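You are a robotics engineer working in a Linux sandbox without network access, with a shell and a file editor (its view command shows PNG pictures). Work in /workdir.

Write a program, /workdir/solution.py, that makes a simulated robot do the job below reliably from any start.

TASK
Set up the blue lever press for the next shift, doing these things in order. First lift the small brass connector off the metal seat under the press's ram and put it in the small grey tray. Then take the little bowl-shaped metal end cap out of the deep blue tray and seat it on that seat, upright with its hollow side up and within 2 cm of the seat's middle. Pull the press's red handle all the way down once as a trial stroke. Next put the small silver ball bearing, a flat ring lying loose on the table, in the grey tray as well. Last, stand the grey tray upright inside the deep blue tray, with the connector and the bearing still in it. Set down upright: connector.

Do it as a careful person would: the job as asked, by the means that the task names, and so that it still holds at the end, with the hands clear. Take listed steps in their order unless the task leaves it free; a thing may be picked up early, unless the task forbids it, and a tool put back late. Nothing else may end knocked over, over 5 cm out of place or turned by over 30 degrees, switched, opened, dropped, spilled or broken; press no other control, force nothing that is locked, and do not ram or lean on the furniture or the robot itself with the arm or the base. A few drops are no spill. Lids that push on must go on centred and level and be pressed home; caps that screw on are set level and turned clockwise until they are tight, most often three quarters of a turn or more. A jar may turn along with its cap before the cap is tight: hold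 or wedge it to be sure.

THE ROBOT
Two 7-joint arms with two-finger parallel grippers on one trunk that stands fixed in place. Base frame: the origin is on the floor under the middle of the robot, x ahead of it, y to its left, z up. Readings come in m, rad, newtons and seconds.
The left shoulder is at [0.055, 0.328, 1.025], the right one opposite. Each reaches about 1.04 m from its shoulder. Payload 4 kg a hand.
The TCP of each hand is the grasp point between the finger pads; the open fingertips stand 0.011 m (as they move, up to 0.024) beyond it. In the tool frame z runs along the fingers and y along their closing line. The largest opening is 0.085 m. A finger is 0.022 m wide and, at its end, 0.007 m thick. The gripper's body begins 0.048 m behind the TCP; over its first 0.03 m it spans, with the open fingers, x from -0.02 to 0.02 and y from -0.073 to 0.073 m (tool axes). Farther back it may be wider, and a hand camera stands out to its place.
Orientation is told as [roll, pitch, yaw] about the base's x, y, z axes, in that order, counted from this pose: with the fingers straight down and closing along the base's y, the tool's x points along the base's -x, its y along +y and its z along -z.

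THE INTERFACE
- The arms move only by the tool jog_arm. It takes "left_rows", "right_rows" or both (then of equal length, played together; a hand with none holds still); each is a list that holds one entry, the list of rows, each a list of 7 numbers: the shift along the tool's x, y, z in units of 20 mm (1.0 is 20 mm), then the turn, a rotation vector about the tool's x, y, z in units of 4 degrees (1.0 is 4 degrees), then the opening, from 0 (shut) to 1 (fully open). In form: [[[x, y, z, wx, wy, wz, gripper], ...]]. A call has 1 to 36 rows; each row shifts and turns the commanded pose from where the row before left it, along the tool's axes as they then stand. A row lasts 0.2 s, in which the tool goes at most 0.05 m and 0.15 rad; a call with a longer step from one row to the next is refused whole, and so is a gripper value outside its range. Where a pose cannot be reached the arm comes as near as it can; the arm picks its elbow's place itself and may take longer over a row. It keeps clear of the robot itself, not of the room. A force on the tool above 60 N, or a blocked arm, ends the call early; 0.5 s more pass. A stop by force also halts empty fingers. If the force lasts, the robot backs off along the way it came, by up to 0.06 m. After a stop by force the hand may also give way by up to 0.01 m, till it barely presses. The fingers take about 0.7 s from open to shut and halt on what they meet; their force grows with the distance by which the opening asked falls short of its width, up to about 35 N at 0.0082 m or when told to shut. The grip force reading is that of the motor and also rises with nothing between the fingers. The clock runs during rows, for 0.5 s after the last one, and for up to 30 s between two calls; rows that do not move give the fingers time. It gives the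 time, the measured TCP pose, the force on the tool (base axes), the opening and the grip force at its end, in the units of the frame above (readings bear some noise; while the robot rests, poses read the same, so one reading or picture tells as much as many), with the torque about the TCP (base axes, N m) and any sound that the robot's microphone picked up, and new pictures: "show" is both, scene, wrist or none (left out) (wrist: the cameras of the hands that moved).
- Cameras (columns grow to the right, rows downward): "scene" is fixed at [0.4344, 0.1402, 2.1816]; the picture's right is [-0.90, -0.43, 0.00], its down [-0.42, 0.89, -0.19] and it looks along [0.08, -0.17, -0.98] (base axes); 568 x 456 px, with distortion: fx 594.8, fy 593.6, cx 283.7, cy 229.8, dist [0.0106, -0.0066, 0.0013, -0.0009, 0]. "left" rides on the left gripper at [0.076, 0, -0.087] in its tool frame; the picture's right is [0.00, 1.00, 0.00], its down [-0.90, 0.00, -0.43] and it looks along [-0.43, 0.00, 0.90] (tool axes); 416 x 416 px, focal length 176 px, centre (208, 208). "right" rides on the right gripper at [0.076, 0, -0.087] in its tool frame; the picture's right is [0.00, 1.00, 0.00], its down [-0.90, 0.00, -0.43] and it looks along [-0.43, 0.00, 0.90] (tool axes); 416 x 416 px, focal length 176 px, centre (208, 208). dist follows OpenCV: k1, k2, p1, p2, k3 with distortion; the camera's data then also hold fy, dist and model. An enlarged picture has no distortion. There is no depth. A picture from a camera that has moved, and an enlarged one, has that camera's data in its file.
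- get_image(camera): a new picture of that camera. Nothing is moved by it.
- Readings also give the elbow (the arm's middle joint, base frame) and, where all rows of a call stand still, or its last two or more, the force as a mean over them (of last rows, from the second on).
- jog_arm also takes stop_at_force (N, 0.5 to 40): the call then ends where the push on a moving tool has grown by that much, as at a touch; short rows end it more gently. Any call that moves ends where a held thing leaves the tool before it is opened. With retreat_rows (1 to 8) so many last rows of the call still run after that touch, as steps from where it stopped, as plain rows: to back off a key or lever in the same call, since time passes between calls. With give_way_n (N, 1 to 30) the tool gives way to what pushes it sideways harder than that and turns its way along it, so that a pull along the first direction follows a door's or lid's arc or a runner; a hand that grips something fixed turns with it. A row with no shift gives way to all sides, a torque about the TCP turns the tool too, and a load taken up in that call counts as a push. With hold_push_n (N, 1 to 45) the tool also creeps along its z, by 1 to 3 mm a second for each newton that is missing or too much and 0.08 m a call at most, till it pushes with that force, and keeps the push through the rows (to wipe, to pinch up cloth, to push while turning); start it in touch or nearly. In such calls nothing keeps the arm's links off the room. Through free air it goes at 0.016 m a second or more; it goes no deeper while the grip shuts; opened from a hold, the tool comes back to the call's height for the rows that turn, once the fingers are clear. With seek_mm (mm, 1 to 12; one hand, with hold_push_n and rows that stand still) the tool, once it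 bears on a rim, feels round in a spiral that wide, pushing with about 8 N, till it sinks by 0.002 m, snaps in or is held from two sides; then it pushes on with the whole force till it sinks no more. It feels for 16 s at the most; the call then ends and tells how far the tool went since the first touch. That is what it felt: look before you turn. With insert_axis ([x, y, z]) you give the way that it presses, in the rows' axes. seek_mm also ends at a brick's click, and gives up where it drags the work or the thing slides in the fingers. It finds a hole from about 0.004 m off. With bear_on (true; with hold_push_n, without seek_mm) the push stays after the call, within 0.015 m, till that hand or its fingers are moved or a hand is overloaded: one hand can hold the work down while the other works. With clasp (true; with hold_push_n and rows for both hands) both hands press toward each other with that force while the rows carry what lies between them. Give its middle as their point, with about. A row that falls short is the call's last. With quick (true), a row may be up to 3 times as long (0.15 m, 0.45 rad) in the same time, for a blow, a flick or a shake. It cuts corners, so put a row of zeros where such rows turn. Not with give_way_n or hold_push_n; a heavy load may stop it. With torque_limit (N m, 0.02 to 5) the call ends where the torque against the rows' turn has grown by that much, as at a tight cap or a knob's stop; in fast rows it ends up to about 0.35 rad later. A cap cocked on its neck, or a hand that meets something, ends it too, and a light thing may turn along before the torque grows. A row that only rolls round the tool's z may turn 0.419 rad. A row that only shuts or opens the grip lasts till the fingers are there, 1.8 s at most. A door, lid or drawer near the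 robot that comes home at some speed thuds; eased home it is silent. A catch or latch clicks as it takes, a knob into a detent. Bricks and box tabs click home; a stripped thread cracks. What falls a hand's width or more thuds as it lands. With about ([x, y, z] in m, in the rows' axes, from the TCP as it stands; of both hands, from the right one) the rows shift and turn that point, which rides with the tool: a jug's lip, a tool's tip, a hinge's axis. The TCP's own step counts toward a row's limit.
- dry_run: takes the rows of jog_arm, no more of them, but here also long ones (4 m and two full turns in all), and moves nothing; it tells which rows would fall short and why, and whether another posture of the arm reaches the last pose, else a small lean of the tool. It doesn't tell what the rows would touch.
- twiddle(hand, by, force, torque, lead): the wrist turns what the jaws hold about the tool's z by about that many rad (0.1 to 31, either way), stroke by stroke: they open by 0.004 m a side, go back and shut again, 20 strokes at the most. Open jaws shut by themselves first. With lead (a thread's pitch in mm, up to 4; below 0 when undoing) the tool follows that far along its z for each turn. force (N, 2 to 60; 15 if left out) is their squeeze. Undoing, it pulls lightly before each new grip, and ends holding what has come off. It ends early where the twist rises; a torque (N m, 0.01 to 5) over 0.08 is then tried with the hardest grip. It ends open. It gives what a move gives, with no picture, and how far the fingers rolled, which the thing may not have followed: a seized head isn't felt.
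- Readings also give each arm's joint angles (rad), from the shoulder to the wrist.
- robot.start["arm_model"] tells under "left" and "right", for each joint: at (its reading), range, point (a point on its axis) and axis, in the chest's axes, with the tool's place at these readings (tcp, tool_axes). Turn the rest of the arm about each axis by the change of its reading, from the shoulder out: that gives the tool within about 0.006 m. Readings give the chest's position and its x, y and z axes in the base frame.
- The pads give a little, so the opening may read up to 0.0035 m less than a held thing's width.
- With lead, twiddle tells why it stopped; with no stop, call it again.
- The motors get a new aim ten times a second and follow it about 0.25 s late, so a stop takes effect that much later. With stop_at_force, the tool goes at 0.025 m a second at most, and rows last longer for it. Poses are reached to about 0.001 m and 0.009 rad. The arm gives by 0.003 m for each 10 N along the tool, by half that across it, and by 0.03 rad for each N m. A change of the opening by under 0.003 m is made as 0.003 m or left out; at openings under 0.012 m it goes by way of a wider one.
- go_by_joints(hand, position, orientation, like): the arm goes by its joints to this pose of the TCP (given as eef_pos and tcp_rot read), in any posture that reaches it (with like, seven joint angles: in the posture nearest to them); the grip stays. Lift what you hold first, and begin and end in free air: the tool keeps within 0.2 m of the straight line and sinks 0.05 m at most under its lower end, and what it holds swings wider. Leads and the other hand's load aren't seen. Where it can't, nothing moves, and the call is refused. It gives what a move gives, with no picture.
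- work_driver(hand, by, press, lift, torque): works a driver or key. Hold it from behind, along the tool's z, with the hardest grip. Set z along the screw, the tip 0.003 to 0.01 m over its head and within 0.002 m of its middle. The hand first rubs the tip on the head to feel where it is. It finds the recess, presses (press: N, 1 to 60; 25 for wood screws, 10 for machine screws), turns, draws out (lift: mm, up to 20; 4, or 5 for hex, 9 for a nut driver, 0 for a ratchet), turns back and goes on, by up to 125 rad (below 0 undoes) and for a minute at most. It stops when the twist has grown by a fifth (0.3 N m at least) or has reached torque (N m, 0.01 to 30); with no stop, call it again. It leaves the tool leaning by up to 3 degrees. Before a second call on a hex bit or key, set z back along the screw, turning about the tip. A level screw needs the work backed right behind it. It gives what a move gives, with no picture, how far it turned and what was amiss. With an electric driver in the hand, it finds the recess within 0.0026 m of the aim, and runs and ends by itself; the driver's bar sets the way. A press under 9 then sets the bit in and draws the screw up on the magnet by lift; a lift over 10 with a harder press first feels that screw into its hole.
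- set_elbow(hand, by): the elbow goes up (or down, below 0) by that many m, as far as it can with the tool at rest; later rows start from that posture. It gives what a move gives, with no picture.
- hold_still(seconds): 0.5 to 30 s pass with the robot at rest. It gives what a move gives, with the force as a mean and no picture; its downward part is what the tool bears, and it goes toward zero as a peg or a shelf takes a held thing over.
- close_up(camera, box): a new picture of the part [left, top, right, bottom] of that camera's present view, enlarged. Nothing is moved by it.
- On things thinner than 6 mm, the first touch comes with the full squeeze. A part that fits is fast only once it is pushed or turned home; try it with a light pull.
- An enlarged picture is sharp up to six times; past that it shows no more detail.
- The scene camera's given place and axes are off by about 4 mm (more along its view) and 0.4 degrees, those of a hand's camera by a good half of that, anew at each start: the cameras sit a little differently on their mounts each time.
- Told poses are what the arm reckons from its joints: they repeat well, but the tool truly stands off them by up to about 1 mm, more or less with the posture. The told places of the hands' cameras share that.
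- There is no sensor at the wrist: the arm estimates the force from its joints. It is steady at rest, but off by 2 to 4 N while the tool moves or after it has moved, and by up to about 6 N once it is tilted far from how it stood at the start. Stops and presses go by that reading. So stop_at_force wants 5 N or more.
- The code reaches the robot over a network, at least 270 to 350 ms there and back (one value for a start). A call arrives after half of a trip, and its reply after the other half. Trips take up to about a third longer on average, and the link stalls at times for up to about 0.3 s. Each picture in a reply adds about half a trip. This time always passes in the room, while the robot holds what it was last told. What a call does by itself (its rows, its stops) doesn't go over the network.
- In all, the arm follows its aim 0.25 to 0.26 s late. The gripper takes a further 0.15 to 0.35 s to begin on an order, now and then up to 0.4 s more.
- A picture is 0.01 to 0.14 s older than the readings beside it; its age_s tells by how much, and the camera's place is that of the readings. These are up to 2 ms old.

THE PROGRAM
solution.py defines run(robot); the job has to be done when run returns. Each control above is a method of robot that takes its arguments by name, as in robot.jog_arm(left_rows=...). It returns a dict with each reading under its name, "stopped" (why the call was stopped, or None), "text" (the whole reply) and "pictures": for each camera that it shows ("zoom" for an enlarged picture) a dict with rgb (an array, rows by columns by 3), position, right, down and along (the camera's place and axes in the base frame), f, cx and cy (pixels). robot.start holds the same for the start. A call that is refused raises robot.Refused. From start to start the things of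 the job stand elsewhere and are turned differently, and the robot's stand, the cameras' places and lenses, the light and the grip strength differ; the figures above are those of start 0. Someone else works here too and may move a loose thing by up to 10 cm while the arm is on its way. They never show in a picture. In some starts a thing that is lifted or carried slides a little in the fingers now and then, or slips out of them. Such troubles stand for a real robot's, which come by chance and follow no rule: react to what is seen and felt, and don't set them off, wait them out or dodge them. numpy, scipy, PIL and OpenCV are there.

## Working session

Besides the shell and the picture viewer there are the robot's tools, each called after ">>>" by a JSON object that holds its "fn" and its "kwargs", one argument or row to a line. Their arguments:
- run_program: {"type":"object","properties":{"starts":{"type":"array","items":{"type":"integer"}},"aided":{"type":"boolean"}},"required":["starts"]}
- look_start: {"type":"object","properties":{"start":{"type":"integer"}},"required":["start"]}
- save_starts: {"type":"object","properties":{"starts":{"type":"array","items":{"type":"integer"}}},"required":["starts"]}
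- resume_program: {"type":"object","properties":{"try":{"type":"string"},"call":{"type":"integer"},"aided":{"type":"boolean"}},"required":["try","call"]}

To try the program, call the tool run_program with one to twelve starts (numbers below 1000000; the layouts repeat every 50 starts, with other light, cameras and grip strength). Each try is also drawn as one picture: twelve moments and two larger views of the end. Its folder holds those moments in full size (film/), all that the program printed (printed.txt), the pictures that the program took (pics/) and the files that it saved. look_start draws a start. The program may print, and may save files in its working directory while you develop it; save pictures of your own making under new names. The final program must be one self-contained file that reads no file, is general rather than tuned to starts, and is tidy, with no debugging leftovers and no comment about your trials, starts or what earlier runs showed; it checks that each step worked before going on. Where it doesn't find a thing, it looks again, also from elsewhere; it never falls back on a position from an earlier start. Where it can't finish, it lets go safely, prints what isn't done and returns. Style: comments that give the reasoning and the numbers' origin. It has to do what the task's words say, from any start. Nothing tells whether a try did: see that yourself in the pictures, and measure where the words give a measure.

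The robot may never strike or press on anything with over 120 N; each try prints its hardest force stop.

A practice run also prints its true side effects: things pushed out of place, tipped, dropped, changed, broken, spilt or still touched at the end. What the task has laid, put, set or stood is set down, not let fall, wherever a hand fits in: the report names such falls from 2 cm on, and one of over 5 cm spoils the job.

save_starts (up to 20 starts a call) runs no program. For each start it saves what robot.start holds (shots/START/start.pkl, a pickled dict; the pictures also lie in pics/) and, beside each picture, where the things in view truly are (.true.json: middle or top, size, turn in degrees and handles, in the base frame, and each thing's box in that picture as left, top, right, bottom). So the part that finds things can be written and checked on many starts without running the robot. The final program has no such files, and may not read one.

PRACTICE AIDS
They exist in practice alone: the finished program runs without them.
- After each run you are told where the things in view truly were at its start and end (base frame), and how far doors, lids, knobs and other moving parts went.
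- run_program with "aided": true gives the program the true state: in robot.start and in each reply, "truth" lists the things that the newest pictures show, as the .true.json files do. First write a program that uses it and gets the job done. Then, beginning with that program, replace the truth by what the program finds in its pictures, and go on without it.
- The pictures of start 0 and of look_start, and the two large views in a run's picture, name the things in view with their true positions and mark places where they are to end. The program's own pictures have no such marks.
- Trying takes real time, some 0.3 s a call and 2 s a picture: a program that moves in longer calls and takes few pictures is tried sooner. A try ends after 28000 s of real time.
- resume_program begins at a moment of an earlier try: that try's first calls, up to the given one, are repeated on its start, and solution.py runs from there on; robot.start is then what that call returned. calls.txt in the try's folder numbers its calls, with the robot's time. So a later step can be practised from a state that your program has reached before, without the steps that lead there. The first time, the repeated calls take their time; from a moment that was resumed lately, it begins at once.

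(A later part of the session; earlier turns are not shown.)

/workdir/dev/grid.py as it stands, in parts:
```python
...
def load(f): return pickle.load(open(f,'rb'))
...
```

```bash
cd /workdir/dev; cat p4_plan.py
```

```text
# ---------------------------------------------------------------------------
# Planning.  A leg takes a thing up with one grip and sets it down elsewhere.
# The ram leaves room only for a leaning hand and the deep tray only for an
# upright one, so a thing may need a stop on the table between two legs.
# ---------------------------------------------------------------------------
Grip = namedtuple("Grip", "tool cost")   # tool: the hand's pose in the thing's axes
# approach and retreat are the empty hand's corners, carry those from the lift to the set-down.
Leg = namedtuple("Leg", "hand grip joints approach carry retreat cost final")

# Each thing's width where it is held, and the openings with which it is approached and let go.
JAWS = {"connector": (0.011, 0.032, 0.024), "cap": (0.036, 0.056, 0.046),
        "bearing": (0.022, 0.042, 0.032), "grey": (0.017, 0.036, 0.025), "handle": (0.030, 0.085, 0.085)}
# The heights between which the pads bear: on the barb above the hexagon, on the cap's cup above its
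# flange, on the bearing just off the table, and on the lip of the tray's wall.
BITE = {"connector": (0.012, 0.036), "cap": (0.008, 0.016), "bearing": (0.0015, 0.007), "grey": (0.033, 0.045)}
LOOK_GAP = 0.04      # the last look is taken this far before a grip or a set-down
TIGHT_ROOM = 0.003   # least gap at a grip or a set-down; the grey tray in the blue one leaves 4.5 mm
CARRY_ROOM = 0.025
SPINS = standing(np.radians(np.arange(0, 360, 10))[:, None] * UP)


def grips_on(name):
    """Grips with a level closing line, which put the middle of what the pads cover on the thing's axis."""
    (low, top), tip = BITE[name], tip_reach(JAWS[name][0])
    pad = grid(np.linspace(-PAD_HALF, PAD_HALF, 23), [0.0], np.linspace(tip - PAD_LONG, tip, 38))
    grips = []
    for lean, camera_up in itertools.product(np.radians([0, 10, 20, 30, 40, 45, 50, 55, 60, 65]), (False, True)):
        R = leaning(0.0, lean, camera_up)
        face = pad @ R.T
        rise = low - face[:, 2].min() - (0.5 * PAD_HALF * np.sin(lean) if name == "grey" else 0.0)
        tool = pose(R, [-face[face[:, 2] + rise < top, 0].mean(), 0.0, rise])
        # An upright hand bites best, and a camera under a leaning hand sees things too flatly.
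        cost = 0.6 * lean if camera_up else 1.2 * lean + 5 * max(0.0, lean - 0.4)
        if name == "grey":
            x, y = TRAY_HALF[name] - TRAY_RIM / 2
            walls = [(-x, 0, np.pi / 2), (-x, 0, -np.pi / 2), (0, -y, 0), (0, -y, np.pi)]
            grips += [Grip(standing(wall) @ tool, cost) for wall in walls[::1 if lean else 2]]
        else:
            grips.append(Grip(tool, cost))
        if name == "bearing" and lean < 0.6:   # a short bite, for when it lies against something
            grips.append(Grip(shifted(tool, [-0.006, 0, 0]), cost + 1.5))
    return grips


def alike(name, poses):
    """All the poses in which a thing looks the same."""
    return (poses.reshape(-1, 1, 4, 4) @ (SPINS[::18] if name in TRAY_HALF else SPINS)).reshape(-1, 4, 4)


def riders(bench, name):
    """The thing and whatever lies in it."""
    if name not in TRAY_HALF or name not in bench.things:
        return [name]
    return [name] + [n for n in bench.things if n not in (name, "blue") and lies_in(bench, n, name)]


def lies_in(bench, name, tray):
    local = apply(np.linalg.inv(bench.things[tray]), bench.things[name][:3, 3])
    return bool(np.all(np.abs(local[:2]) < TRAY_HALF[tray] - TRAY_RIM + 0.005) and local[2] > 0)


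def backed_off(bench, tools, by):
    """Poses on the way out: straight up, but from under the ram 1 cm up and then back along the fingers."""
    under = np.linalg.norm(tools[..., :2, 3] - bench.press[:2, 3], axis=-1, keepdims=True) < 0.075
    first = min(by, 0.01)
    return shifted(tools, first * UP + (by - first) * np.where(under, -tools[..., :3, 2], UP))


def way_out(bench, tool, width, load, room, least):
    """Corners from a grip or a set-down to the nearest pose that has this much room, or None."""
    reaches = np.array([r for r in np.arange(0.01, 0.22, 0.01)])
    poses = np.array([backed_off(bench, tool, r) for r in reaches])
    gaps = bench.room(poses, width, load)
    free = np.flatnonzero((gaps >= room) & (reaches > least - 1e-6))
    return [poses[0], poses[free[0]]] if len(free) and gaps[:free[0]].min() >= TIGHT_ROOM else None


def way_across(bench, A, B, width, load):
    """The lowest clear corners between two poses: straight, over the trays, or round the press's front."""
    top = max(A[2, 3], B[2, 3])
    middle = pose(turn(rotvec_of(B[:3, :3] @ A[:3, :3].T) / 2) @ A[:3, :3], (A[:3, 3] + B[:3, 3]) / 2)
    for aside, extra in itertools.product((0.0, 0.08, 0.16), (None, 0.0, 0.04, 0.08, 0.12)):
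        corners = [shifted(middle, -aside * bench.press[:3, 0])]
        if extra is not None:
            corners = [shifted(T, (top + extra - T[2, 3]) * UP) for T in (A, corners[0], B)]
        path = through([A, *corners, B], 0.02, 0.15)
        if all(bench.room(part, width, load).min() >= CARRY_ROOM - 0.004 for part in (path[::4], path)):
            return corners
    return None


def best_posture(rig, hand, path, bench, joints=None):
    """The joint angles from which the arm best follows a path, and a cost; None if it cannot."""
    arm = rig.arms[hand]
    starts = arm.postures(path[0]) if joints is None else joints[None]
    least = JOINT_SLACK if joints is None else min(JOINT_SLACK, arm.slack(joints) / 2)
    if not len(starts) or arm.stretch(path).max() > 0.985:
        return None
    q, good = arm.track(starts, path)
    slack = arm.slack(q).min(1)
    good &= slack > least
    if not good.any():
        return None
    q, slack = q[good], slack[good]
    room = rig.arm_room(hand, q[:, ::2].reshape(-1, 7), bench).reshape(len(q), -1).min(1)
    # Joints that race mean a nearly straight wrist or shoulder, where the prediction is poor.
    racing = np.abs(np.diff(q, axis=1)).max((1, 2))
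    cost = (ramp(slack, 0.45, JOINT_SLACK) + ramp(room, 0.06, 0.01) + 2 * ramp(racing, 0.2, 0.5)
            + 0.04 * np.abs(q[:, 0] - rig.joints(hand)).sum(1) + np.where((room < 0.01) | (racing > 0.5), np.inf, 0))
    return (q[cost.argmin(), 0], cost.min()) if np.isfinite(cost.min()) else None


def end_costs(rig, bench, things, grip, width, load):
    """For each hand, the cost of holding a thing at each of these poses; infinite where it cannot."""
    tools = things @ grip.tool
    stretch = {hand: arm.stretch(tools) for hand, arm in rig.arms.items()}
    costs = {hand: np.where((s > 0.3) & (s < 0.97), ramp(s, 0.85, 0.97) + ramp(s, 0.5, 0.3), np.inf)
             for hand, s in stretch.items()}
    near = np.isfinite(np.minimum(*costs.values())) & (np.abs(tools[:, 2, 1]) < 0.1) & (tools[:, 2, 2] < -0.3)
    shared = np.full(len(tools), np.inf)
    if near.any():
        room = bench.room(tools[near], width, load)
        sight = bench.sight(apply(backed_off(bench, tools[near], LOOK_GAP), CAMERA_AT), things[near, :3, 3])
        shared[near] = np.where(room < TIGHT_ROOM, np.inf, 2 * ramp(room, 0.014, 0.0) + ramp(sight, 0.012, 0.0))
    return {hand: cost + shared for hand, cost in costs.items()}


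def plan_leg(rig, bench, name, goals, goal_costs, held=None, patience=40):
    """The best leg to one of the goal poses, or None.  held: (hand, grip) if the thing is in a hand."""
    width, wide, loose = JAWS[name]
    clear = bench.without(*riders(bench, name))
    around = bench if name == "grey" else clear
    sources = alike(name, bench.things[name])
    options = []
    for grip in [held[1]] if held else grips_on(name):
        load = apply(np.linalg.inv(grip.tool), thing_cloud(name))
        if held:
            sources = (rig.aim[held[0]] @ np.linalg.inv(grip.tool))[None]
            takes = {held[0]: np.zeros(1)}
        else:
            takes = end_costs(rig, around, sources, grip, wide, None)
        if not any(np.isfinite(cost).any() for cost in takes.values()):
            continue
        puts = end_costs(rig, clear, goals, grip, loose, load)
        for hand, take in takes.items():
            # The first joint turns the hand for free as it sweeps from one place to the other.
            def twist(poses):
                out = poses[:, :2, 3] - rig.arms[hand].shoulder[:2]
                return np.arctan2(poses[:, 1, 1], poses[:, 0, 1]) - np.arctan2(out[:, 1], out[:, 0])

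            turning = np.abs(wrap(twist(goals @ grip.tool) - twist(sources @ grip.tool)[:, None]))
            cost = grip.cost + take[:, None] + puts[hand] + goal_costs + 0.3 * turning
            # Each further choice with the same hand and grip counts for less, so that others get their turn.
            for rank in range(8):
                i, j = np.unravel_index(cost.argmin(), cost.shape)
                if np.isfinite(cost[i, j]):
                    options.append((cost[i, j], hand, grip, load, sources[i], goals[j]))
                cost[i] += 0.1
                cost[:, j] += 0.1
                cost[i, j] = np.inf

    best = None
    for cost, hand, grip, load, source, goal in sorted(options, key=lambda option: option[0])[:patience]:
        if best and cost > best.cost - 0.5:
            break
        take, put = source @ grip.tool, goal @ grip.tool
        approach = [] if held else way_out(around, take, wide, None, SWING_ROOM + 0.01, 0.10)
        lift = way_out(clear, take, width, load, CARRY_ROOM, 0.01 if held else LOOK_GAP)
        lower = way_out(clear, put, width, load, CARRY_ROOM, LOOK_GAP)
        retreat = way_out(clear.having(name, goal) if name == "grey" else clear, put, loose, None, SWING_ROOM + 0.01, 0.10)
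        if approach is None or not (lift and lower and retreat):
            continue
        across = way_across(clear, lift[-1], lower[-1], width, load)
        if across is None:
            continue
        approach, carry = [*approach[::-1], take], [*lift, *across, *lower[::-1], put]
        posture = best_posture(rig, hand, through(approach + carry + retreat, 0.04, 0.15), clear,
                               rig.joints(hand) if held else None)
        if posture and (best is None or cost + posture[1] < best.cost):
            best = Leg(hand, grip, posture[0], approach, carry, retreat, cost + posture[1], True)
    return best


def resting_places(rig, bench, name):
    """Free spots on the table, the roomiest and handiest first; each as the poses that fit there."""
    clear = bench.without(*riders(bench, name))
    outline = thing_cloud(name)
    size = np.linalg.norm(outline[:, :2], axis=1).min()
    local = grid(*(np.arange(a, b, 0.02) for a, b in TABLE_SPAN.T), [TABLE_Z])
    spots = apply(bench.press, local)
    room = clear.distance(spots, False) - size
    far = np.array([np.linalg.norm((spots - arm.shoulder)[:, :2], axis=1) for arm in rig.arms.values()])
    cost = (2 * ramp(room, 0.10, 0.02) + ramp(np.abs(far - 0.6), 0.04, 0.15).sum(0)
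            + np.linalg.norm(spots - bench.things[name][:3, 3], axis=1) + ~bench.on_table(spots, size + 0.08)
            + np.where(bench.on_table(spots, size + 0.02) & (room > 0.02), 0.0, np.inf))
    # The cap waits near the press; the tray keeps out of the hand's way to it.
    to_press = np.linalg.norm(local[:, :2], axis=1)
    cost += 3 * ramp(to_press, 0.35, 0.2) if name == "grey" else to_press
    while np.isfinite(cost.min()):
        spot = spots[cost.argmin()]
        poses = pose(bench.press[:3, :3], spot) @ SPINS
        edge = apply(poses, outline)
        fits = bench.on_table(edge, 0.015).all(1) & (clear.distance(edge, False).min(1) > 0.02)
        cost[np.linalg.norm(spots - spot, axis=1) < (0.05 if fits.any() else 0.01)] = np.inf
        if fits.any():
            yield poses[fits]


def plan_transfer(rig, bench, name, goals, goal_costs, held=None):
    """The next leg: to the goal if that can be done well, else to a place from which it can."""
    best = plan_leg(rig, bench, name, goals, goal_costs, held)
    stop_cost = 3.0   # a second grip is worth it only where the direct leg is cramped
    for count, stops in enumerate(itertools.islice(resting_places(rig, bench, name), 25)):
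        if best and (count >= 3 or best.cost < stop_cost + 1.5):
            break
        first = plan_leg(rig, bench, name, stops, 0.0, held, 12)
        if first:
            there = bench.without(*riders(bench, name)).having(name, first.carry[-1] @ np.linalg.inv(first.grip.tool))
            second = plan_leg(rig, there, name, goals, goal_costs, None, 12)
            if second:
                cost = stop_cost + max(first.cost, second.cost)
                if best is None or cost < best.cost:
                    best = first._replace(cost=cost, final=False)
    if best is None:
        raise Setback(f"no way to move the {name} was found")
    return best


def goals_for(bench, name):
    """The poses in which a thing may end, and a cost for each."""
    if name == "cap":
        return alike(name, shifted(bench.press, SEAT_Z * UP)), 0.0
    if name == "grey":
        # Off the middle, to leave room at one end for the finger outside the wall.
        return alike(name, bench.things["blue"]) @ pose(p=[0.0227, 0, TRAY_FLOOR]), 0.0
    # The connector keeps off the tray's ends, where a finger will come in to carry the tray.
    x = np.linspace(-0.024, 0.024, 5) if name == "connector" else np.linspace(-0.045, 0.045, 5)
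    spots = grid(x, [-0.022, 0.0, 0.022], [TRAY_FLOOR])
    goals = alike(name, bench.things["grey"] @ pose(p=spots))
    return goals, np.repeat(10 * np.linalg.norm(spots[:, :2], axis=1) * (name == "connector"), len(SPINS))


def plan_peek(rig, bench, point):
    """The hand and joint angles from which a hand's camera best sees a point."""
    turns = np.concatenate([SPINS @ pose(leaning(0.0, lean, True)) for lean in np.radians([0, 25, 45, 60])])
    tools = np.concatenate([pose(p=point) @ turns @ pose(p=-CAMERA_AT - far * CAMERA_ALONG) for far in (0.26, 0.34)])
    eyes = apply(tools, CAMERA_AT)
    cost = (3 * ramp(bench.sight(eyes, point), 0.04, 0.0) + 2 * np.linalg.norm(eyes - point, axis=1)
            - unit(eyes - point)[:, 2] + np.where(bench.room(tools, MAX_OPENING) > 0.055, 0.0, np.inf))
    options = [(cost[i] + ramp(stretch, 0.85, 0.97) + 0.1 * np.linalg.norm(rig.tool(hand)[:3, 3] - point), hand, i)
               for hand, arm in rig.arms.items() for i, stretch in enumerate(arm.stretch(tools))
               if 0.4 < stretch < 0.97 and np.isfinite(cost[i])]
    best = None
    for cost, hand, i in sorted(options)[:40]:
        posture = best_posture(rig, hand, tools[[i, i]], bench)
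        if posture and (best is None or cost + posture[1] < best[0]):
            best = (cost + posture[1], hand, posture[0])
    if best is None:
        raise Setback("no place to look from was found")
    return best[1:]


GRIP_REACH = 0.285   # where the handle is held, along the lever


def stroke_poses(press, fingers, follow, flip, angles):
    """Tool poses on the handle.  The fingers' direction turns by a share of the lever's turn."""
    z = turn(np.outer(follow * (LEVER_REST - angles), [0, 1, 0])) @ fingers
    along = np.column_stack([-np.sin(angles), np.zeros(len(angles)), np.cos(angles)])
    y = flip * unit(np.cross(z, along))
    return press @ pose(np.stack([np.cross(y, z), y, z], -1), PIVOT + GRIP_REACH * along - 0.006 * z)


def plan_stroke(rig, bench, hands=HANDS):
    """The cost, the hand, its joints before the handle and stroke_poses' settings; None if there is no way.

    The hand comes from the side as far as it can: a finger then lies on top of the
    handle and presses it down, so the stroke does not depend on friction.
    """
    bench = bench.but(lever=None)
    angles = LEVER_REST + np.linspace(0, LEVER_SWEEP + 0.06, 16)
    lever = np.column_stack([-np.sin(angles), np.zeros(len(angles)), np.cos(angles)]) @ bench.press[:3, :3].T
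    options = []
    for hand, side, dip, follow, flip in itertools.product(hands, np.radians([-75, -60, -45, -30, 30, 45, 60, 75]),
                                                           np.radians([-15, 0, 15, 30]), (0.0, 0.3), (1, -1)):
        style = (turn(side * UP) @ [np.cos(dip), 0, -np.sin(dip)], follow, flip)
        arc = stroke_poses(bench.press, *style, angles)
        # Held too aslant, the handle's end would foul the fingers' links.
        slant = np.abs((arc[:, :3, 2] * lever).sum(1)).max()
        path = np.concatenate([through([arc[0] @ pose(p=-0.10 * UP), arc[0]]), arc[1:]])
        stretch = rig.arms[hand].stretch(path).max()
        if slant < 0.65 and stretch < 0.97:
            options.append((2 * np.cos(side) + slant + ramp(stretch, 0.85, 0.97), hand, style, path))
    best = None
    for cost, hand, style, path in sorted(options, key=lambda option: option[0]):
        if best and cost > best[0] - 0.2:
            break
        if bench.room(path[-1:], JAWS["handle"][0])[0] > 0.02 and bench.room(path[:-8], MAX_OPENING).min() > CARRY_ROOM:
            posture = best_posture(rig, hand, path, bench)
            if posture and (best is None or cost + posture[1] < best[0]):
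                best = (cost + posture[1], hand, posture[0], style)
    return best


FORK = 0.029   # an opening that clears the ram by 3.5 mm a side and overlaps the cap's top by as much


def plan_stripping(rig, bench):
    """The stroke's plan, and for the other hand its joints, its waiting pose and its pose over the cap.

    The ram is a tight fit in the cap and would take it up along with it.  So the other
    hand's fingertips straddle the ram, 1 mm over the cap, while the ram is drawn out.
    """
    down = bench.without("cap").but(lever=LEVER_REST + LEVER_SWEEP)
    tips = np.array([[x, 0, tip_reach(FORK)] for x in (-PAD_HALF, PAD_HALF)])
    forks = []
    for lean, camera_up in itertools.product(np.radians([50, 55, 60, 65, 70, 75]), (True, False)):
        R = leaning(0.0, lean, camera_up)
        lowest = min(tips @ R.T, key=lambda tip: tip[2])
        forks.append(bench.press @ SPINS @ pose(R, (SEAT_Z + height_of("cap") + 0.001) * UP - lowest))
    forks = np.concatenate(forks)
    forks = forks[down.room(forks, FORK) > TIGHT_ROOM]
    waits = backed_off(bench, forks, 0.07)
    room = down.room(waits, FORK)
    options = [(2 * ramp(room[i], 0.035, 0.01) + ramp(stretch, 0.85, 0.97) + (forks[i, 2, 0] < 0), hand, i)
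               for hand, arm in rig.arms.items() for i, stretch in enumerate(arm.stretch(forks))
               if 0.3 < stretch < 0.975 and room[i] > 0.01]
    alone = {hand: plan_stroke(rig, bench, [hand]) for hand in HANDS}
    best = None
    for cost, hand, i in sorted(option for option in options if alone[TWIN[option[1]]])[:60]:
        if best and cost + alone[TWIN[hand]][0] > best[0] - 0.5:
            continue
        path = through([waits[i], backed_off(bench, forks[i], 0.01), forks[i]])
        posture = best_posture(rig, hand, path, down)
        if posture:
            q = rig.arms[hand].track(posture[0][None], path)[0][0]
            both = np.concatenate([rig.as_guest(hand, q[0]), rig.as_guest(hand, q[-1])])
            stroke = plan_stroke(rig, bench.but(guest=both), [TWIN[hand]])
            if stroke and (best is None or cost + posture[1] + stroke[0] < best[0]):
                best = (cost + posture[1] + stroke[0], stroke, (q[0], forks[i]))
    return best and best[1:]


HANGING_Z = RAM_Z - 0.011   # the foot of a cap that is stuck on the raised ram


def plan_unhanging(rig, bench):
    """A leg that draws the cap down off the ram and puts it back on the seat."""
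    clear, (_, wide, loose) = bench.without("cap"), JAWS["cap"]
    seats, rise = goals_for(bench, "cap")[0], (HANGING_Z - SEAT_Z) * UP
    options = []
    for grip in grips_on("cap"):
        high, low = (end_costs(rig, clear, shifted(seats, by), grip, wide, None) for by in (rise, 0.0))
        options += [(grip.cost + high[hand][i] + low[hand][i], hand, grip, seat @ grip.tool)
                    for hand in HANDS for i, seat in enumerate(seats) if np.isfinite(high[hand][i] + low[hand][i])]
    for cost, hand, grip, put in sorted(options, key=lambda option: option[0])[:60]:
        take = shifted(put, rise)
        approach = way_out(clear, take, wide, None, SWING_ROOM + 0.01, 0.10)
        retreat = way_out(clear, put, loose, None, SWING_ROOM + 0.01, 0.10)
        if approach and retreat:
            approach = [*approach[::-1], take]
            carry = [shifted(take, -0.02 * UP), backed_off(bench, put, LOOK_GAP), backed_off(bench, put, 0.01), put]
            posture = best_posture(rig, hand, through(approach + carry + retreat, 0.04, 0.15), clear)
            if posture:
                return Leg(hand, grip, posture[0], approach, carry, retreat, cost, True)
    raise Setback("no way to take the cap off the ram was found")
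```

```bash
cd /workdir/dev; cat p5_job.py; cat x_debug.py; cat x6.py
```

```text
# ---------------------------------------------------------------------------
# The job.
# ---------------------------------------------------------------------------
# The least score at which a fit counts as the thing.
SURE = {"press": 0.4, "seat": 0.25, "blue": 0.38, "grey": 0.32, "cap": 0.28, "bearing": 0.28, "connector": 0.3}
HOME = {"connector": "grey", "bearing": "grey", "grey": "blue", "cap": "seat"}
MOVED_BY = 0.12      # someone may move a thing by 10 cm
CAP_CENTRED = 0.0015   # the ram, 22 mm thick, has to pass into the cap's hollow of 26 mm


class Job:
    def __init__(self, robot):
        self.rig = Rig(robot)
        self.eyes = Eyes(self.rig)
        self.bench = None
        self.held = None       # (name, hand, grip) while something is carried
        self.doubted = {"cap", "bearing"}   # things that have to be looked for before the next plan
        self.stroked = False

    # ----- looking ---------------------------------------------------------
    def record(self, name, T):
        """Notes a new pose; what lies in a tray has gone along with it."""
        if name in TRAY_HALF and name in self.bench.things:
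            before = self.bench.things[name]
            T = max(alike(name, T), key=lambda same: same[:3, 0] @ before[:3, 0])
            for rider in riders(self.bench, name)[1:]:
                self.record(rider, T @ np.linalg.inv(before) @ self.bench.things[rider])
        # A round part is given the press's turn, so that grips square to the press are among those tried.
        self.bench.things[name] = T if name in TRAY_HALF else pose(self.bench.press[:3, :3], T[:3, 3])

    def fit(self, view, name, spots):
        """Looks for a thing standing at any of these spots, and records it if it is there."""
        clear = self.bench.without(*riders(self.bench, name))
        spots = np.column_stack([spots[:, :2], clear.level(spots[:, :2])])
        fits = []
        for part in (spots[spots[:, 2] < PLATE_Z], spots[spots[:, 2] >= PLATE_Z]):
            if len(part):
                fits.append(find_thing(view.down_to(part[:, 2].max() + height_of(name), clear), name, part))
        T, score, _ = max(fits, key=lambda fit: fit[1])
        if score < SURE[name]:
            return False
        self.record(name, T)
        return True

    def view(self, camera, centre=None, radius=0.0):
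        view = self.eyes.view(camera, centre, radius)
        if self.held:
            name, hand, grip = self.held
            view.hide(apply(self.rig.tool(hand) @ np.linalg.inv(grip.tool), thing_cloud(name)), 0.002)
        return view

    def see(self, camera, name, reach):
        """Whether a thing is seen within reach of its place on record."""
        place = self.bench.things[name][:3, 3]
        view = self.view(camera, place + height_of(name) / 2 * UP, reach + radius_of(name) + 0.008)
        return self.fit(view, name, disc(place, reach, SEARCH[name][0]))

    def see_seat(self, hand, reach):
        """Corrects the press's place by a near look at the seat.  Returns the correction."""
        press = self.bench.press
        view = self.view(hand, press[:3, 3] + SEAT_Z * UP, reach + 0.05).down_to(SEAT_Z + SEAT_RIM, self.bench)
        T, score, _ = search(view, "seat", disc(press[:3, 3], reach, SEARCH["seat"][0]), [pose(press[:3, :3])])
        if score < SURE["seat"]:
            raise Setback("the seat was not seen")
        self.bench.press = T
        return T[:3, 3] - press[:3, 3]

    def peek(self, point):
        hand, joints = plan_peek(self.rig, self.bench, point)
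        self.rig.go(hand, joints, self.bench)
        self.rig.grip(hand, MAX_OPENING)
        return hand

    def hunt(self, name, near):
        """Searches the whole table, with the scene camera first and a hand's where that cannot see."""
        for hand in HANDS:
            self.rig.park(hand, self.bench)
        clear = self.bench.without(*riders(self.bench, name))
        spots = apply(clear.press, grid(*(np.arange(a, b, SEARCH[name][0]) for a, b in TABLE_SPAN.T), [0.0]))
        spots[:, 2] = clear.level(spots[:, :2])
        whole = self.view("scene")
        if name in TRAY_HALF:
            if self.fit(whole, name, spots):
                return
        else:   # too small to be sure of in the whole picture, which only says where to begin
            spots = spots[clear.distance(spots + 0.006 * UP, False) > 0.005]
            hint = find_thing(whole.down_to(TABLE_Z + 0.02, clear), name, spots)[0]
            near = near if near is not None or hint is None else hint[:3, 3]
        near = spots.mean(0) if near is None else near
        from_above = whole.down_to(TABLE_Z + 0.02, clear).shows(spots) & (name in PART_SHAPE)
        unseen = np.ones(len(spots), bool)
        for _ in range(24):
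            spot = spots[(np.linalg.norm(spots - near, axis=1) + 0.3 * ~from_above + 9 * ~unseen).argmin()]
            apart = np.linalg.norm(spots - spot, axis=1)
            if from_above[apart.argmin()]:
                view = self.view("scene", spot, 0.16)
                from_above &= apart > 0.14
            else:
                view = self.view(self.peek(spot))
                unseen &= apart > 0.04
            if self.fit(view, name, spots[apart < 0.2]):
                return
            unseen &= ~(view.down_to(TABLE_Z + 0.02, clear).shows(spots, 0.015) & (apart < 0.2))
            if not unseen.any():
                break
        raise Setback(f"the {name} was not found")

    def check_trays(self):
        """Whether the scene camera shows that a tray has been moved; its record is then put right."""
        whole, moved = self.view("scene"), False
        for name in [n for n in TRAY_HALF if n in self.bench.things]:
            before = self.bench.things[name]
            clear = self.bench.without(*riders(self.bench, name))
            T, score, seen = polish(whole.down_to(before[2, 3] + height_of(name), clear), name, before, 0.004)
            if seen > 0.5 and (score < SURE[name] or np.linalg.norm(T[:3, 3] - before[:3, 3]) > 0.008):
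                moved |= self.fit(whole, name, disc(before[:3, 3], MOVED_BY, SEARCH[name][0]))
        return moved

    def survey(self):
        for hand in HANDS:   # this leads away from the table, so it needs no knowledge of it
            self.rig.swing(hand, [self.rig.parked[hand]])
        press, score, _ = find_press(self.view("scene"))
        if score < SURE["press"]:
            raise Setback("the press was not found")
        self.bench = Bench(press)
        for name in TRAY_HALF:
            self.hunt(name, None)
        # The scene camera may be 15 mm off, but alike for all things: the seat tells by how much.
        seat = press[:3, 3] + SEAT_Z * UP
        hand = self.peek(seat)
        shift = self.see_seat(hand, 0.03)
        self.eyes.scene_shift += shift
        self.bench.things = {name: shifted(T, shift) for name, T in self.bench.things.items()}
        self.record("connector", pose(p=seat + shift))
        if not self.see(hand, "connector", 0.03):
            self.hunt("connector", seat)

    def find(self, name):
        """Makes sure of where a thing is now."""
        near = self.bench.things.get(name, self.bench.things["blue"] if name == "cap" else None)
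        if name in self.bench.things and self.see("scene", name, 0.015):
            return
        self.hunt(name, None if near is None else near[:3, 3])

    def follow(self, hand, name):
        """Looks at a thing from the hand.  Returns the small correction to its pose on record."""
        if name == "seat":
            return pose(p=self.see_seat(hand, 0.008))
        before = self.bench.things[name]
        if not (self.see(hand, name, 0.015) or self.see(hand, name, MOVED_BY)):
            self.doubted.add(name)
            raise Setback(f"the {name} is not where it was")
        change = self.bench.things[name] @ np.linalg.inv(before)
        outline = apply(before, thing_cloud(name))
        if np.linalg.norm(apply(change, outline) - outline, axis=1).max() > 0.015:
            raise Setback(f"the {name} has been moved")
        return change

    def in_hand(self):
        """The grip as the hand's camera sees it, since the thing may have slid between the fingers."""
        name, hand, grip = self.held
        tool = self.rig.tool(hand)
        guess = tool @ np.linalg.inv(grip.tool)
        view = self.eyes.view(hand, guess[:3, 3], radius_of(name) + 0.012)
        T, score, _ = search(view, name, disc(guess[:3, 3], 0.010, SEARCH[name][0]), [pose(guess[:3, :3])])
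        if T is None:
            return grip.tool
        # Its size in the picture tells how far along the line of sight it is.
        sight = T[:3, 3] + height_of(name) * UP - view.origin
        T, score, _ = max((polish(view, name, shifted(T, sight * drop / -sight[2]), 0.0)
                           for drop in np.arange(-0.002, 0.0071, 0.001)), key=lambda fit: fit[1])
        return np.linalg.inv(T) @ tool if score > SURE[name] else grip.tool

    def at_home(self, name):
        T = self.bench.things[name]
        if name == "cap":
            return np.linalg.norm(T[:3, 3] - self.bench.press[:3, 3] - SEAT_Z * UP) < CAP_CENTRED
        return lies_in(self.bench, name, HOME[name])

    # ----- handling --------------------------------------------------------
    def holds(self, hand, name):
        # The pads give, so the opening reads up to 3.5 mm less than the thing's width.
        return -0.0045 < self.rig.opening(hand) - JAWS[name][0] < 0.003

    def take(self, name, leg, landmark=None):
        rig, hand, tool = self.rig, leg.hand, leg.approach[-1]
        rig.grip(hand, JAWS[name][1])
        rig.go(hand, leg.joints, self.bench)
        if self.check_trays():
            raise Setback("a tray has been moved")
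        for gap in (LOOK_GAP, 0.0):
            tool = self.follow(hand, landmark or name) @ tool
            around = self.bench if name == "grey" else self.bench.without(name)
            if around.room(tool[None], JAWS[name][1])[0] < TIGHT_ROOM / 2:
                raise Setback(f"the grip on the {name} is too cramped")
            if gap:
                rig.move(hand, backed_off(self.bench, tool, gap), step=0.012)
        rig.move(hand, backed_off(self.bench, tool, 0.01), step=0.008)
        if rig.feel(hand, tool, 8, 0.003) and np.linalg.norm(rig.tool(hand)[:3, 3] - tool[:3, 3]) > 0.003:
            raise Setback(f"the fingers met something on the way to the {name}")
        rig.grip(hand, 0.0)
        if not self.holds(hand, name):
            self.doubted.add(name)
            raise Setback(f"the grip on the {name} missed")
        self.held = (name, hand, leg.grip)
        rig.move(hand, shifted(rig.aim[hand], leg.carry[0][:3, 3] - leg.approach[-1][:3, 3]), step=0.003)

    def put(self, name, leg):
        rig, hand, tool = self.rig, leg.hand, leg.carry[-1]
        goal = tool @ np.linalg.inv(leg.grip.tool)
        rig.move(hand, *leg.carry[1:-2], step=0.015)
        if self.check_trays():
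            raise Setback("a tray has been moved")
        if leg.final:
            goal = self.follow(hand, HOME[name]) @ goal
        tool = goal @ (self.in_hand() if leg.final and name in ("cap", "grey") else leg.grip.tool)
        above = backed_off(self.bench, tool, 0.01)
        if np.linalg.norm(tool[:2, 3] - self.bench.press[:2, 3]) < 0.075:
            rig.move(hand, above, step=0.008)
        else:
            rig.move(hand, shifted(above, (rig.aim[hand][2, 3] - above[2, 3]) * UP))
        # The force reading wanders by a few newtons, so a touch counts only when it comes twice.
        for goal_now, step in ((above, 0.005), (shifted(tool, -0.003 * UP), 0.0015)):
            if rig.feel(hand, goal_now, 6, step) and (rig.aim[hand][2, 3] < tool[2, 3] + 0.001
                                                       or rig.feel(hand, goal_now, 6, 0.0015)):
                break
        if rig.tool(hand)[2, 3] > tool[2, 3] + 0.012:
            raise Setback(f"something is in the way of the {name}")
        if not self.holds(hand, name):
            raise Setback(f"the {name} slipped")
        rig.grip(hand, JAWS[name][2])
        self.held = None
        self.record(name, goal)
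        drift = rig.aim[hand][:3, 3] - leg.carry[-1][:3, 3]
        rig.move(hand, *[shifted(T, drift) for T in leg.retreat], step=0.012)
        rig.grip(hand, 0.07)   # so that the camera sees past the fingers
        if name == "cap" and leg.final:
            self.follow(hand, "seat")
        self.follow(hand, name)

    def withdraw(self):
        """After a setback: notes whether the load is lost, and brings the hands out into the open."""
        rig = self.rig
        if self.held and not self.holds(self.held[1], self.held[0]):
            name, hand, grip = self.held
            under = apply(rig.tool(hand), np.linalg.inv(grip.tool)[:3, 3])
            self.record(name, pose(self.bench.things[name][:3, :3], [*under[:2], TABLE_Z]))
            self.doubted.update(riders(self.bench, name))
            self.held = None
        for hand in HANDS:
            if self.held and self.held[1] == hand:
                continue
            if rig.asked[hand] == 0.0:
                rig.grip(hand, rig.opening(hand) + 0.01)
            poses = np.array([backed_off(self.bench, rig.aim[hand], by) for by in np.arange(0, 0.2, 0.01)])
            free = np.flatnonzero(self.bench.room(poses, rig.asked[hand]) > SWING_ROOM)
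            if len(free) and free[0]:
                rig.move(hand, poses[1], poses[free[0]], step=0.012)

    def bring(self, name, only_nearer=False):
        """Brings a thing home, in as many legs and with as many fresh starts as it takes."""
        for _ in range(12):
            try:
                for doubted in [n for n in ("blue", "grey", *PART_SHAPE) if n in self.doubted and not self.held]:
                    self.find(doubted)
                    self.doubted.discard(doubted)
                if not self.held and self.at_home(name):
                    return
                leg = plan_transfer(self.rig, self.bench.without("cap") if only_nearer else self.bench, name,
                                    *goals_for(self.bench, name), self.held and self.held[1:])
                if only_nearer and leg.final and not self.held:
                    return
                if not self.held:
                    self.take(name, leg)
                self.put(name, leg)
            except Setback as why:
                print(f"{name}: {why}; looking again")
                self.withdraw()
        raise Setback(f"the {name} could not be brought to its place")

    def stroke(self):
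        """Pulls the handle down to its stop and leads it back."""
        rig, bench = self.rig, self.bench
        stroke, fork = plan_stripping(rig, bench) or (plan_stroke(rig, bench), None)
        if stroke is None:
            raise Setback("no way to pull the handle was found")
        hand, joints, style = stroke[1:]
        helper = TWIN[hand]

        def arc(*degrees):
            return stroke_poses(bench.press, *style, LEVER_REST + np.radians(np.arange(*degrees)))

        def swept():
            x, _, z = apply(np.linalg.inv(bench.press) @ rig.tool(hand), 0.006 * UP) - PIVOT
            return np.degrees(np.arctan2(-x, z) - LEVER_REST)

        if fork:
            rig.grip(helper, 0.07)
            rig.go(helper, fork[0], bench)
            waiting, over = rig.aim[helper], self.follow(helper, "seat") @ fork[1]
            self.follow(helper, "cap")
            rig.grip(helper, FORK)
            bench = bench.but(guest=rig.as_guest(helper, rig.joints(helper)))
        rig.grip(hand, MAX_OPENING)
        rig.go(hand, joints, bench)
        rig.move(hand, arc(0, 1)[0], step=0.012)
        try:
            rig.grip(hand, 0.0)
            if not self.holds(hand, "handle"):
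                raise Setback("the grip on the handle missed")
            # The ram reaches the cap at about 70 degrees; from there the hand feels for the stop.
            if not rig.play(hand, arc(2, 69, 2)):
                for _ in range(3):   # friction in the cap may feel like the stop
                    rig.play(hand, arc(swept() + 0.5, 84, 0.5), stop_at_force=18)
                    if swept() > np.degrees(LEVER_SWEEP) - 0.4:
                        break
            self.stroked = swept() > 70 and self.holds(hand, "handle")
            if fork:
                rig.move(helper, backed_off(bench, over, 0.01), step=0.008)
                rig.feel(helper, over, 6, 0.002)
        finally:
            # The lever is sprung: it is led back up, not let fly, and slowly while the ram leaves the cap.
            if self.holds(hand, "handle"):
                back = arc(0, max(swept(), 0.1), 0.5)[::-1]
                rig.play(hand, np.concatenate([back[:20], back[20::5], back[-1:]]))
            rig.grip(hand, MAX_OPENING)
            rig.move(hand, rig.aim[hand] @ pose(p=-0.10 * UP), step=0.012)
        if fork:
            rig.move(helper, backed_off(bench, over, 0.01), waiting, step=0.008)
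            rig.grip(helper, 0.07)
            rig.park(hand, bench)
        if not self.stroked:
            raise Setback("the handle did not go all the way down")
        viewer = helper if fork else self.peek(bench.press[:3, 3] + SEAT_Z * UP)
        self.see_seat(viewer, 0.008)
        if not self.see(viewer, "cap", 0.012):
            leg = plan_unhanging(rig, self.bench)
            self.bench = self.bench.without("cap")
            self.take("cap", leg, "seat")
            self.put("cap", leg)

    def work(self):
        self.survey()
        self.bring("grey", only_nearer=True)
        self.bring("connector")
        self.bring("cap")
        self.stroke()
        self.bring("bearing")
        self.bring("grey")
        for hand in HANDS:
            self.rig.park(hand, self.bench)


def run(robot):
    Job(robot).work()


# ======================= development hooks (not part of the final file) =======================
import pickle, time, traceback
np.set_printoptions(precision=4, suppress=True, linewidth=200)
_D = dict(truth={}, n=0, t=0, cam='', t0=time.time())
_NAMES = {'hose connector': 'connector', 'end cap': 'cap', 'ball bearing': 'bearing', 'ball bearing tray': 'grey',
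          'end cap tray': 'blue', 'lever press nest': 'seat', 'lever press handle': 'handle'}
class _Spy:
    def __init__(s, r): s.r = r; s.start = r.start; s.Refused = r.Refused; s.note(r.start)
    def note(s, out):
        _D['t'] = out.get('t', _D['t'])
        if out.get('pictures'):
            _D['truth'] = {_NAMES[t['name']]: t for t in out.get('truth') or [] if t['name'] in _NAMES}
    def __getattr__(s, k):
        def f(**kw):
            out = getattr(s.r, k)(**kw); s.note(out); _D['n'] += 1
            if 'camera' in kw: _D['cam'] = kw['camera'] + ('z' if 'box' in kw else '')
            else:
                h = kw.get('hand') or ('left' if 'left_rows' in kw else 'right')
                extra = [l for l in out['text'].split('\n') if not l.startswith(('t:', 'left_', 'right_', 'chest')) and 'allow a turn' not in l and l.strip()]
                if extra or 'stop_at_force' in kw:
                    print('   #%d t%.0f %s %s' % (_D['n'], _D['t'], k, h), out[h + '_eef_pos'], 'F', out[h + '_contact_force'], 'op', out[h + '_opening'], ' '.join(extra)[:150])
            return out
        return f
_search = search
_LOG = []
def search(view, name, spots, turns, tries=4):
    T, sc, seen = _search(view, name, spots, turns, tries)
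    t = _D['truth'].get('seat' if name == 'press' else name); e = ''
    if t and T is not None:
        p = np.array(t.get('centre', t.get('top')))
        e = 'err %5.1f %5.1f' % tuple((T[:2, 3] - p[:2]) * 1e3)
        if name in TRAY_HALF: e += ' yaw %.1f' % np.degrees(wrap(place_of(T)[2] - np.radians(t['yaw']), np.pi))
        if t.get('tilt'): e += ' TILT %s' % t['tilt']
        if 'foot_top_z' in t: e += ' dz %.0f' % ((T[2, 3] - t['foot_top_z'][0]) * 1e3)
    print('   #%d t%.0f see %-9s %-6s s%.2f v%.2f' % (_D['n'], _D['t'], name, _D['cam'], sc, seen), None if T is None else T[:3, 3], e)
    v = copy.copy(view); v.layers = {}; v.rgb = cv2.imencode('.png', np.uint8(view.rgb))[1]; v.open = cv2.imencode('.png', view.open)[1]
    _LOG.append(dict(n=_D['n'], cam=_D['cam'], name=name, view=v.__dict__, T=T, score=sc, seen=seen, truth=_D['truth'],
                     centre=spots.mean(0) if len(spots) else None, nspots=len(spots)))
    return T, sc, seen
def _wrap(cls, name):
    g = getattr(cls, name)
    def f(self, *a, **k):
        d = ''
        if a and isinstance(a[-1], Leg):
            L = a[-1]; R = L.grip.tool
            d = '%s %s lean %.0f%s cost %.1f final %s' % (a[0], L.hand, np.degrees(np.arccos(min(1, -R[2, 2]))), 'u' if R[2, 0] > 1e-3 else 'd', L.cost, L.final)
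        elif a: d = str(a[0])
        print('#%d t%.0f [%.0fs] %s %s' % (_D['n'], _D['t'], time.time() - _D['t0'], name, d))
        return g(self, *a, **k)
    setattr(cls, name, f)
for _n in ('take', 'put', 'stroke', 'hunt', 'peek', 'withdraw'): _wrap(Job, _n)
_grip = Rig.grip
def _g(self, hand, width):
    o = _grip(self, hand, width)
    if width == 0: print('   #%d shut: %.4f' % (_D['n'], o), self.force(hand))
    return o
Rig.grip = _g
_einit = Eyes.__init__
def _e(self, rig): _einit(self, rig); print('mount', self.mount)
Eyes.__init__ = _e
_ih = Job.in_hand
def _i(self):
    g = _ih(self); name, hand, grip = self.held; T = self.rig.tool(hand) @ np.linalg.inv(g); t = _D['truth'].get(name)
    print('   in hand: slid', (np.linalg.inv(self.rig.tool(hand) @ np.linalg.inv(grip.tool)) @ T)[:3, 3] * 1e3,
          t and 'err %s tilt %s' % ((T[:3, 3] - [*t['centre'][:2], t['foot_top_z'][0]]) * 1e3, t['tilt']))
    return g
Job.in_hand = _i
_run = run
def run(robot):
    try: _run(_Spy(robot))
    except Exception: print(traceback.format_exc())
    finally: pickle.dump(_LOG, open('log.pkl', 'wb'))
    print('END #%d t%.0f [%.0fs]' % (_D['n'], _D['t'], time.time() - _D['t0']))

import pickle
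np.set_printoptions(precision=4,suppress=True,linewidth=200)
def run(robot):
    st=pickle.load(open('/workdir/shots/0/start.pkl','rb'))
    class R: pass
    r=R(); r.start=st; rig=Rig(r); rig.robot=robot; eyes=None
    rig.state=robot.hold_still(seconds=0.5); rig.aim={h:rig.tool(h) for h in HANDS}; h='left'; rig.asked[h]=0
    T=rig.tool(h); print(T)
    A=pose(turn(T[:3,1]*np.radians(55)*np.sign(np.cross(T[:3,2],-UP)@T[:3,1]))@T[:3,:3],[0.66,0.06,0.86])
    rig.move(h,shifted(T,0.06*UP),A,shifted(A,-0.065*UP)); rig.grip(h,0.085)
    out=[]
    for up,dx in((0.05,0),(0.10,0.03),(0.07,-0.05)):
        rig.move(h,shifted(A,[dx,0,up-0.065]))
        o=robot.get_image(camera=h); t=[t for t in o['truth'] if 'conn' in t['name']][0]; print(t)
        p=View(o['pictures'][h]).pixels(np.array(t['centre'])); 
        o=robot.close_up(camera=h,box=[int(p[0]-45),int(p[1]-45),int(p[0]+45),int(p[1]+45)]); out.append((o['pictures']['zoom'],t))
    rig.move(h,shifted(A,[-0.1,0.25,0.1]))
    o=robot.get_image(camera='scene'); p=View(o['pictures']['scene']).pixels(np.array(t['centre']))
    for k in (47,85):
        o=robot.close_up(camera='scene',box=[int(p[0]-k),int(p[1]-k*0.8),int(p[0]+k),int(p[1]+k*0.8)]); out.append((o['pictures']['zoom'],t))
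    pickle.dump(out,open('lying.pkl','wb'))
```

>>> {"fn": "resume_program", "kwargs": {
  "try": "009_start0",
  "call": 36,
  "aided": true
}}

```text
start 0: the program ran to its end; ended at 109 s after 16 calls; force stops 0; side effects: connector tipped; picture: runs/016_start0/film.png
truly, at the start (base frame, m): hose connector middle [0.888, -0.017, 0.828], turned 18.0 degrees; ball bearing tray inside top [0.617, 0.227, 0.757], turned 17.0 degrees; end cap middle [0.513, -0.244, 0.765], turned 92.0 degrees; lever press nest top [0.88, -0.02, 0.81], turned -90.0 degrees; lever press handle middle [0.857, -0.06, 1.313], turned to -0.0 degrees (shut 0.0, open 80.0); ball bearing middle [0.55, 0.1, 0.753], turned 9.0 degrees; ball bearing tray middle [0.617, 0.227, 0.772], turned 17.0 degrees; end cap tray inside top [0.485, -0.244, 0.757], turned 94.0 degrees; end cap tray middle [0.485, -0.244, 0.805], turned 94.0 degrees
truly, at the end (base frame, m): hose connector middle [0.664, 0.053, 0.759], turned 67.0 degrees; ball bearing tray inside top [0.617, 0.227, 0.757], turned 17.0 degrees; end cap middle [0.513, -0.244, 0.765], turned 92.0 degrees; lever press nest top [0.88, -0.02, 0.81], turned -90.0 degrees; lever press handle middle [0.857, -0.06, 1.313], turned to -0.0 degrees (shut 0.0, open 80.0); ball bearing middle [0.55, 0.1, 0.753], turned 9.0 degrees; ball bearing tray middle [0.617, 0.227, 0.772], turned 17.0 degrees; end cap tray inside top [0.485, -0.244, 0.757], turned 94.0 degrees
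truly, parts that move: lever press handle turns from 0 (shut) to 80 (open) degrees: -0 at the start, -0 to -0 on the way, -0 at the end; lever press ram slides from 0 (shut) to 80 (open) mm: -0 at the start, -0 to -0 on the way, 0 at the end
[[ 0.4347 -0.4959  0.7518  0.883 ]
 [-0.2492 -0.8684 -0.4287 -0.0152]
 [ 0.8654 -0.001  -0.501   0.8533]
 [ 0.      0.      0.      1.    ]]
{'name': 'hose connector', 'centre': [0.664, 0.053, 0.759], 'size': [0.021, 0.024, 0.036], 'yaw': 67.0, 'tilt': 103, 'foot_top_z': [0.74, 0.778]}
{'name': 'hose connector', 'centre': [0.664, 0.053, 0.759], 'size': [0.021, 0.024, 0.036], 'yaw': 67.0, 'tilt': 103, 'foot_top_z': [0.74, 0.778]}
{'name': 'hose connector', 'centre': [0.664, 0.053, 0.759], 'size': [0.021, 0.024, 0.036], 'yaw': 67.0, 'tilt': 103, 'foot_top_z': [0.74, 0.778]}
```

```bash
cd /workdir/dev; cat logs.py; cat t_plan.py; cat truth.py; cat load.py; cat grid.py; ls ../runs/016_start0
```

```text
from load import *
import glob
def rd(run):
    L=pickle.load(open(glob.glob(f'/workdir/runs/{run}*/log.pkl')[0],'rb'))
    for e in L: e['run']=run
    return L
def vw(e):
    v=View.__new__(View); v.__dict__.update(e['view']); v.rgb=np.float32(cv2.imdecode(v.rgb,1)); v.open=cv2.imdecode(v.open,0); v.layers={}; return v
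def tile(e,size=400,T='own',marks=True):
    v=vw(e); k=size/v.rgb.shape[0]; im=draw(v,e['name'],(e['T'] if isinstance(T,str) else T) if marks else None,k=k)
    cv2.putText(im,'%s #%d %s %.2f'%(e['run'],e['n'],e['name'],e['score']),(4,16),0,0.5,(255,255,255),3);cv2.putText(im,'%s #%d %s %.2f'%(e['run'],e['n'],e['name'],e['score']),(4,16),0,0.5,(0,0,0),1); return im
if __name__=='__main__':
    L=rd(sys.argv[1]); ns=set(map(int,sys.argv[2:]))
    show([tile(e) for e in L if e['n'] in ns and e['T'] is not None],4)
from load import *
class Fake:
    def __init__(s,st): s.start=dict(st)
def setup(s,jit=0):
    T=truth(s); rig=Rig(Fake(start(s)))
    for h in HANDS: rig.state[h+'_joint angles']=rig.parked[h]
    z=dict(connector=SEAT_Z,blue=.75,grey=.75,cap=.757,bearing=.75)
    B=Bench(standing(T['press'])); B.things={n:standing(T[n],z[n]) for n in z}
    return rig,B
def desc(rig,B,name,L):
    R=L.grip.tool; lean=np.degrees(np.arccos(-R[2,2])); up=(R[2,0]>1e-3)
    clear=B.without(*riders(B,name)); load=apply(np.linalg.inv(R),thing_cloud(name))
    r1=clear.room(L.approach[-1][None],JAWS[name][1])[0]; r2=clear.room(L.carry[-1][None],JAWS[name][2],load)[0]
    return '%s%s %s%2.0f%s c%.1f r%.0f/%.0f'%(name[:4],'' if L.final else '*',L.hand[0],lean,'u' if up else 'd',L.cost,r1*1e3,r2*1e3)
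def simulate(s,rig,B,routes=False):
    o='%2d'%s; t00=time.time()
    for name in ['fetch','connector','cap','handle','bearing','grey']:
        t0=time.time()
        try:
            if name=='fetch':
                L=plan_transfer(rig,B.without('cap'),'grey',*goals_for(B,'grey'))
                if not L.final: o+=' | '+desc(rig,B,'grey',L); B=B.having('grey',L.carry[-1]@np.linalg.inv(L.grip.tool))
                continue
            if name=='handle':
                _,h,q,st=plan_stroke(rig,B); o+=' | H %s %.0f %.1fs'%(h[0],np.degrees(np.arctan2(st[0][1],st[0][0])),time.time()-t0); continue
            for k in range(3):
                L=plan_transfer(rig,B,name,*goals_for(B,name)); o+=' | '+desc(rig,B,name,L)+' %.0fs'%(time.time()-t0); t0=time.time()
                new=L.carry[-1]@np.linalg.inv(L.grip.tool); D=new@np.linalg.inv(L.approach[-1]@np.linalg.inv(L.grip.tool))
                for n in riders(B,name): B=B.having(n,D@B.things[n])
                if L.final: break
        except Setback as e: o+=' | FAIL %s %.0fs'%(name,time.time()-t0); B=B.without(name) if name!='grey' else B
    print(o,flush=True); return B
if __name__=='__main__':
    for s in map(int,sys.argv[1:]): simulate(s,*setup(s))
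import json,pickle,numpy as np
def start(s): return pickle.load(open(f'/workdir/shots/{s}/start.pkl','rb'))
def truth(s):
    T={}
    for c in ['scene','left','right']:
        for t in json.load(open(f'/workdir/shots/{s}/pics/000_{c}.true.json'))['things']: T.setdefault(t['name'],t)
    def f(n,d=0): t=T[n]; p=t.get('centre',t.get('top')); return np.array([p[0],p[1],np.radians(t['yaw']+d)])
    return dict(press=f('lever press nest',90),connector=f('hose connector'),blue=f('end cap tray inside'),grey=f('ball bearing tray'),cap=f('end cap'),bearing=f('ball bearing'))
import sys,os
sys.path.insert(0,'/workdir/dev')
import glob as _g
for _f in sorted(_g.glob('/workdir/dev/p[0-9]_*.py')): exec(compile(open(_f).read(),_f,'exec'))
import time,pickle
from truth import start,truth
from grid import show
np.set_printoptions(precision=3,suppress=True,linewidth=220)
def draw(view,name,T,im=None,k=1):
    if im is None: im=cv2.resize(np.uint8(view.rgb*(0.5+0.5*view.open[...,None])),None,fx=k,fy=k,interpolation=cv2.INTER_CUBIC)
    if T is not None:
        for l,f,at,out in edges_of(name,view,T):
            for p in view.pixels(apply(T,at)): cv2.circle(im,tuple(np.int32(np.round((p+0.5)*k-0.5))),1,(255,0,255) if l=='rgb' else (255,255,0),-1)
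    return im
import sys; sys.path.insert(0,'/workdir/dev')
from base0 import *
def load(f): return pickle.load(open(f,'rb'))
def proj(p,X):
    d=np.asarray(X,float)-p['position']; z=d@p['along']; return np.stack([p['cx']+p['f']*(d@p['right'])/z,p['cy']+p['f']*(d@p['down'])/z],-1)
def ortho(p,o,u,v,ur,vr,res,step=0.01,lab=2):
    us=np.arange(ur[0],ur[1],res); vs=np.arange(vr[1],vr[0],-res)
    X=np.asarray(o)+us[None,:,None]*np.asarray(u)+vs[:,None,None]*np.asarray(v)
    m=(proj(p,X)-0.5).astype(np.float32)
    im=cv2.remap(np.ascontiguousarray(p['rgb']),m[...,0],m[...,1],cv2.INTER_CUBIC)
    im=(255*(im/255.)**0.6).astype(np.uint8)
    ov=im.copy()
    for k in range(int(np.ceil(ur[0]/step)),int(ur[1]/step)+1):
        x=int(round((k*step-ur[0])/res)); cv2.line(ov,(x,0),(x,im.shape[0]),(255,255,0),1)
        if k%lab==0: cv2.putText(im,'%d'%round(k*step*1000),(x+2,12),0,0.4,(255,0,0),1);cv2.putText(ov,'%d'%round(k*step*1000),(x+2,12),0,0.4,(255,0,0),1)
    for k in range(int(np.ceil(vr[0]/step)),int(vr[1]/step)+1):
        y=int(round((vr[1]-k*step)/res)); cv2.line(ov,(0,y),(im.shape[1],y),(255,255,0),1)
        if k%lab==0: cv2.putText(im,'%d'%round(k*step*1000),(2,y-2),0,0.4,(255,0,0),1);cv2.putText(ov,'%d'%round(k*step*1000),(2,y-2),0,0.4,(255,0,0),1)
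    return cv2.addWeighted(im,0.75,ov,0.25,0)
def show(ims,n,f='/workdir/m.png'):
    h=max(i.shape[0] for i in ims); w=max(i.shape[1] for i in ims)
    W=np.zeros((h*((len(ims)+n-1)//n),w*n,3),np.uint8)
    for k,i in enumerate(ims): W[h*(k//n):h*(k//n)+i.shape[0],w*(k%n):w*(k%n)+i.shape[1]]=i
    cv2.imwrite(f,W[...,::-1])
calls.txt
film
film.png
lying.pkl
pics
printed.txt
solution.py
```

```bash
cd /workdir/dev; python -c "
import pickle,numpy as np,cv2
o=pickle.load(open('../runs/016_start0/lying.pkl','rb'))
ims=[cv2.resize(np.uint8(p['rgb']),(400,400)) for p,t in o]
cv2.imwrite('/workdir/m.png',np.hstack(ims)[:,:,::-1])
"
```

```text
(no output)
```

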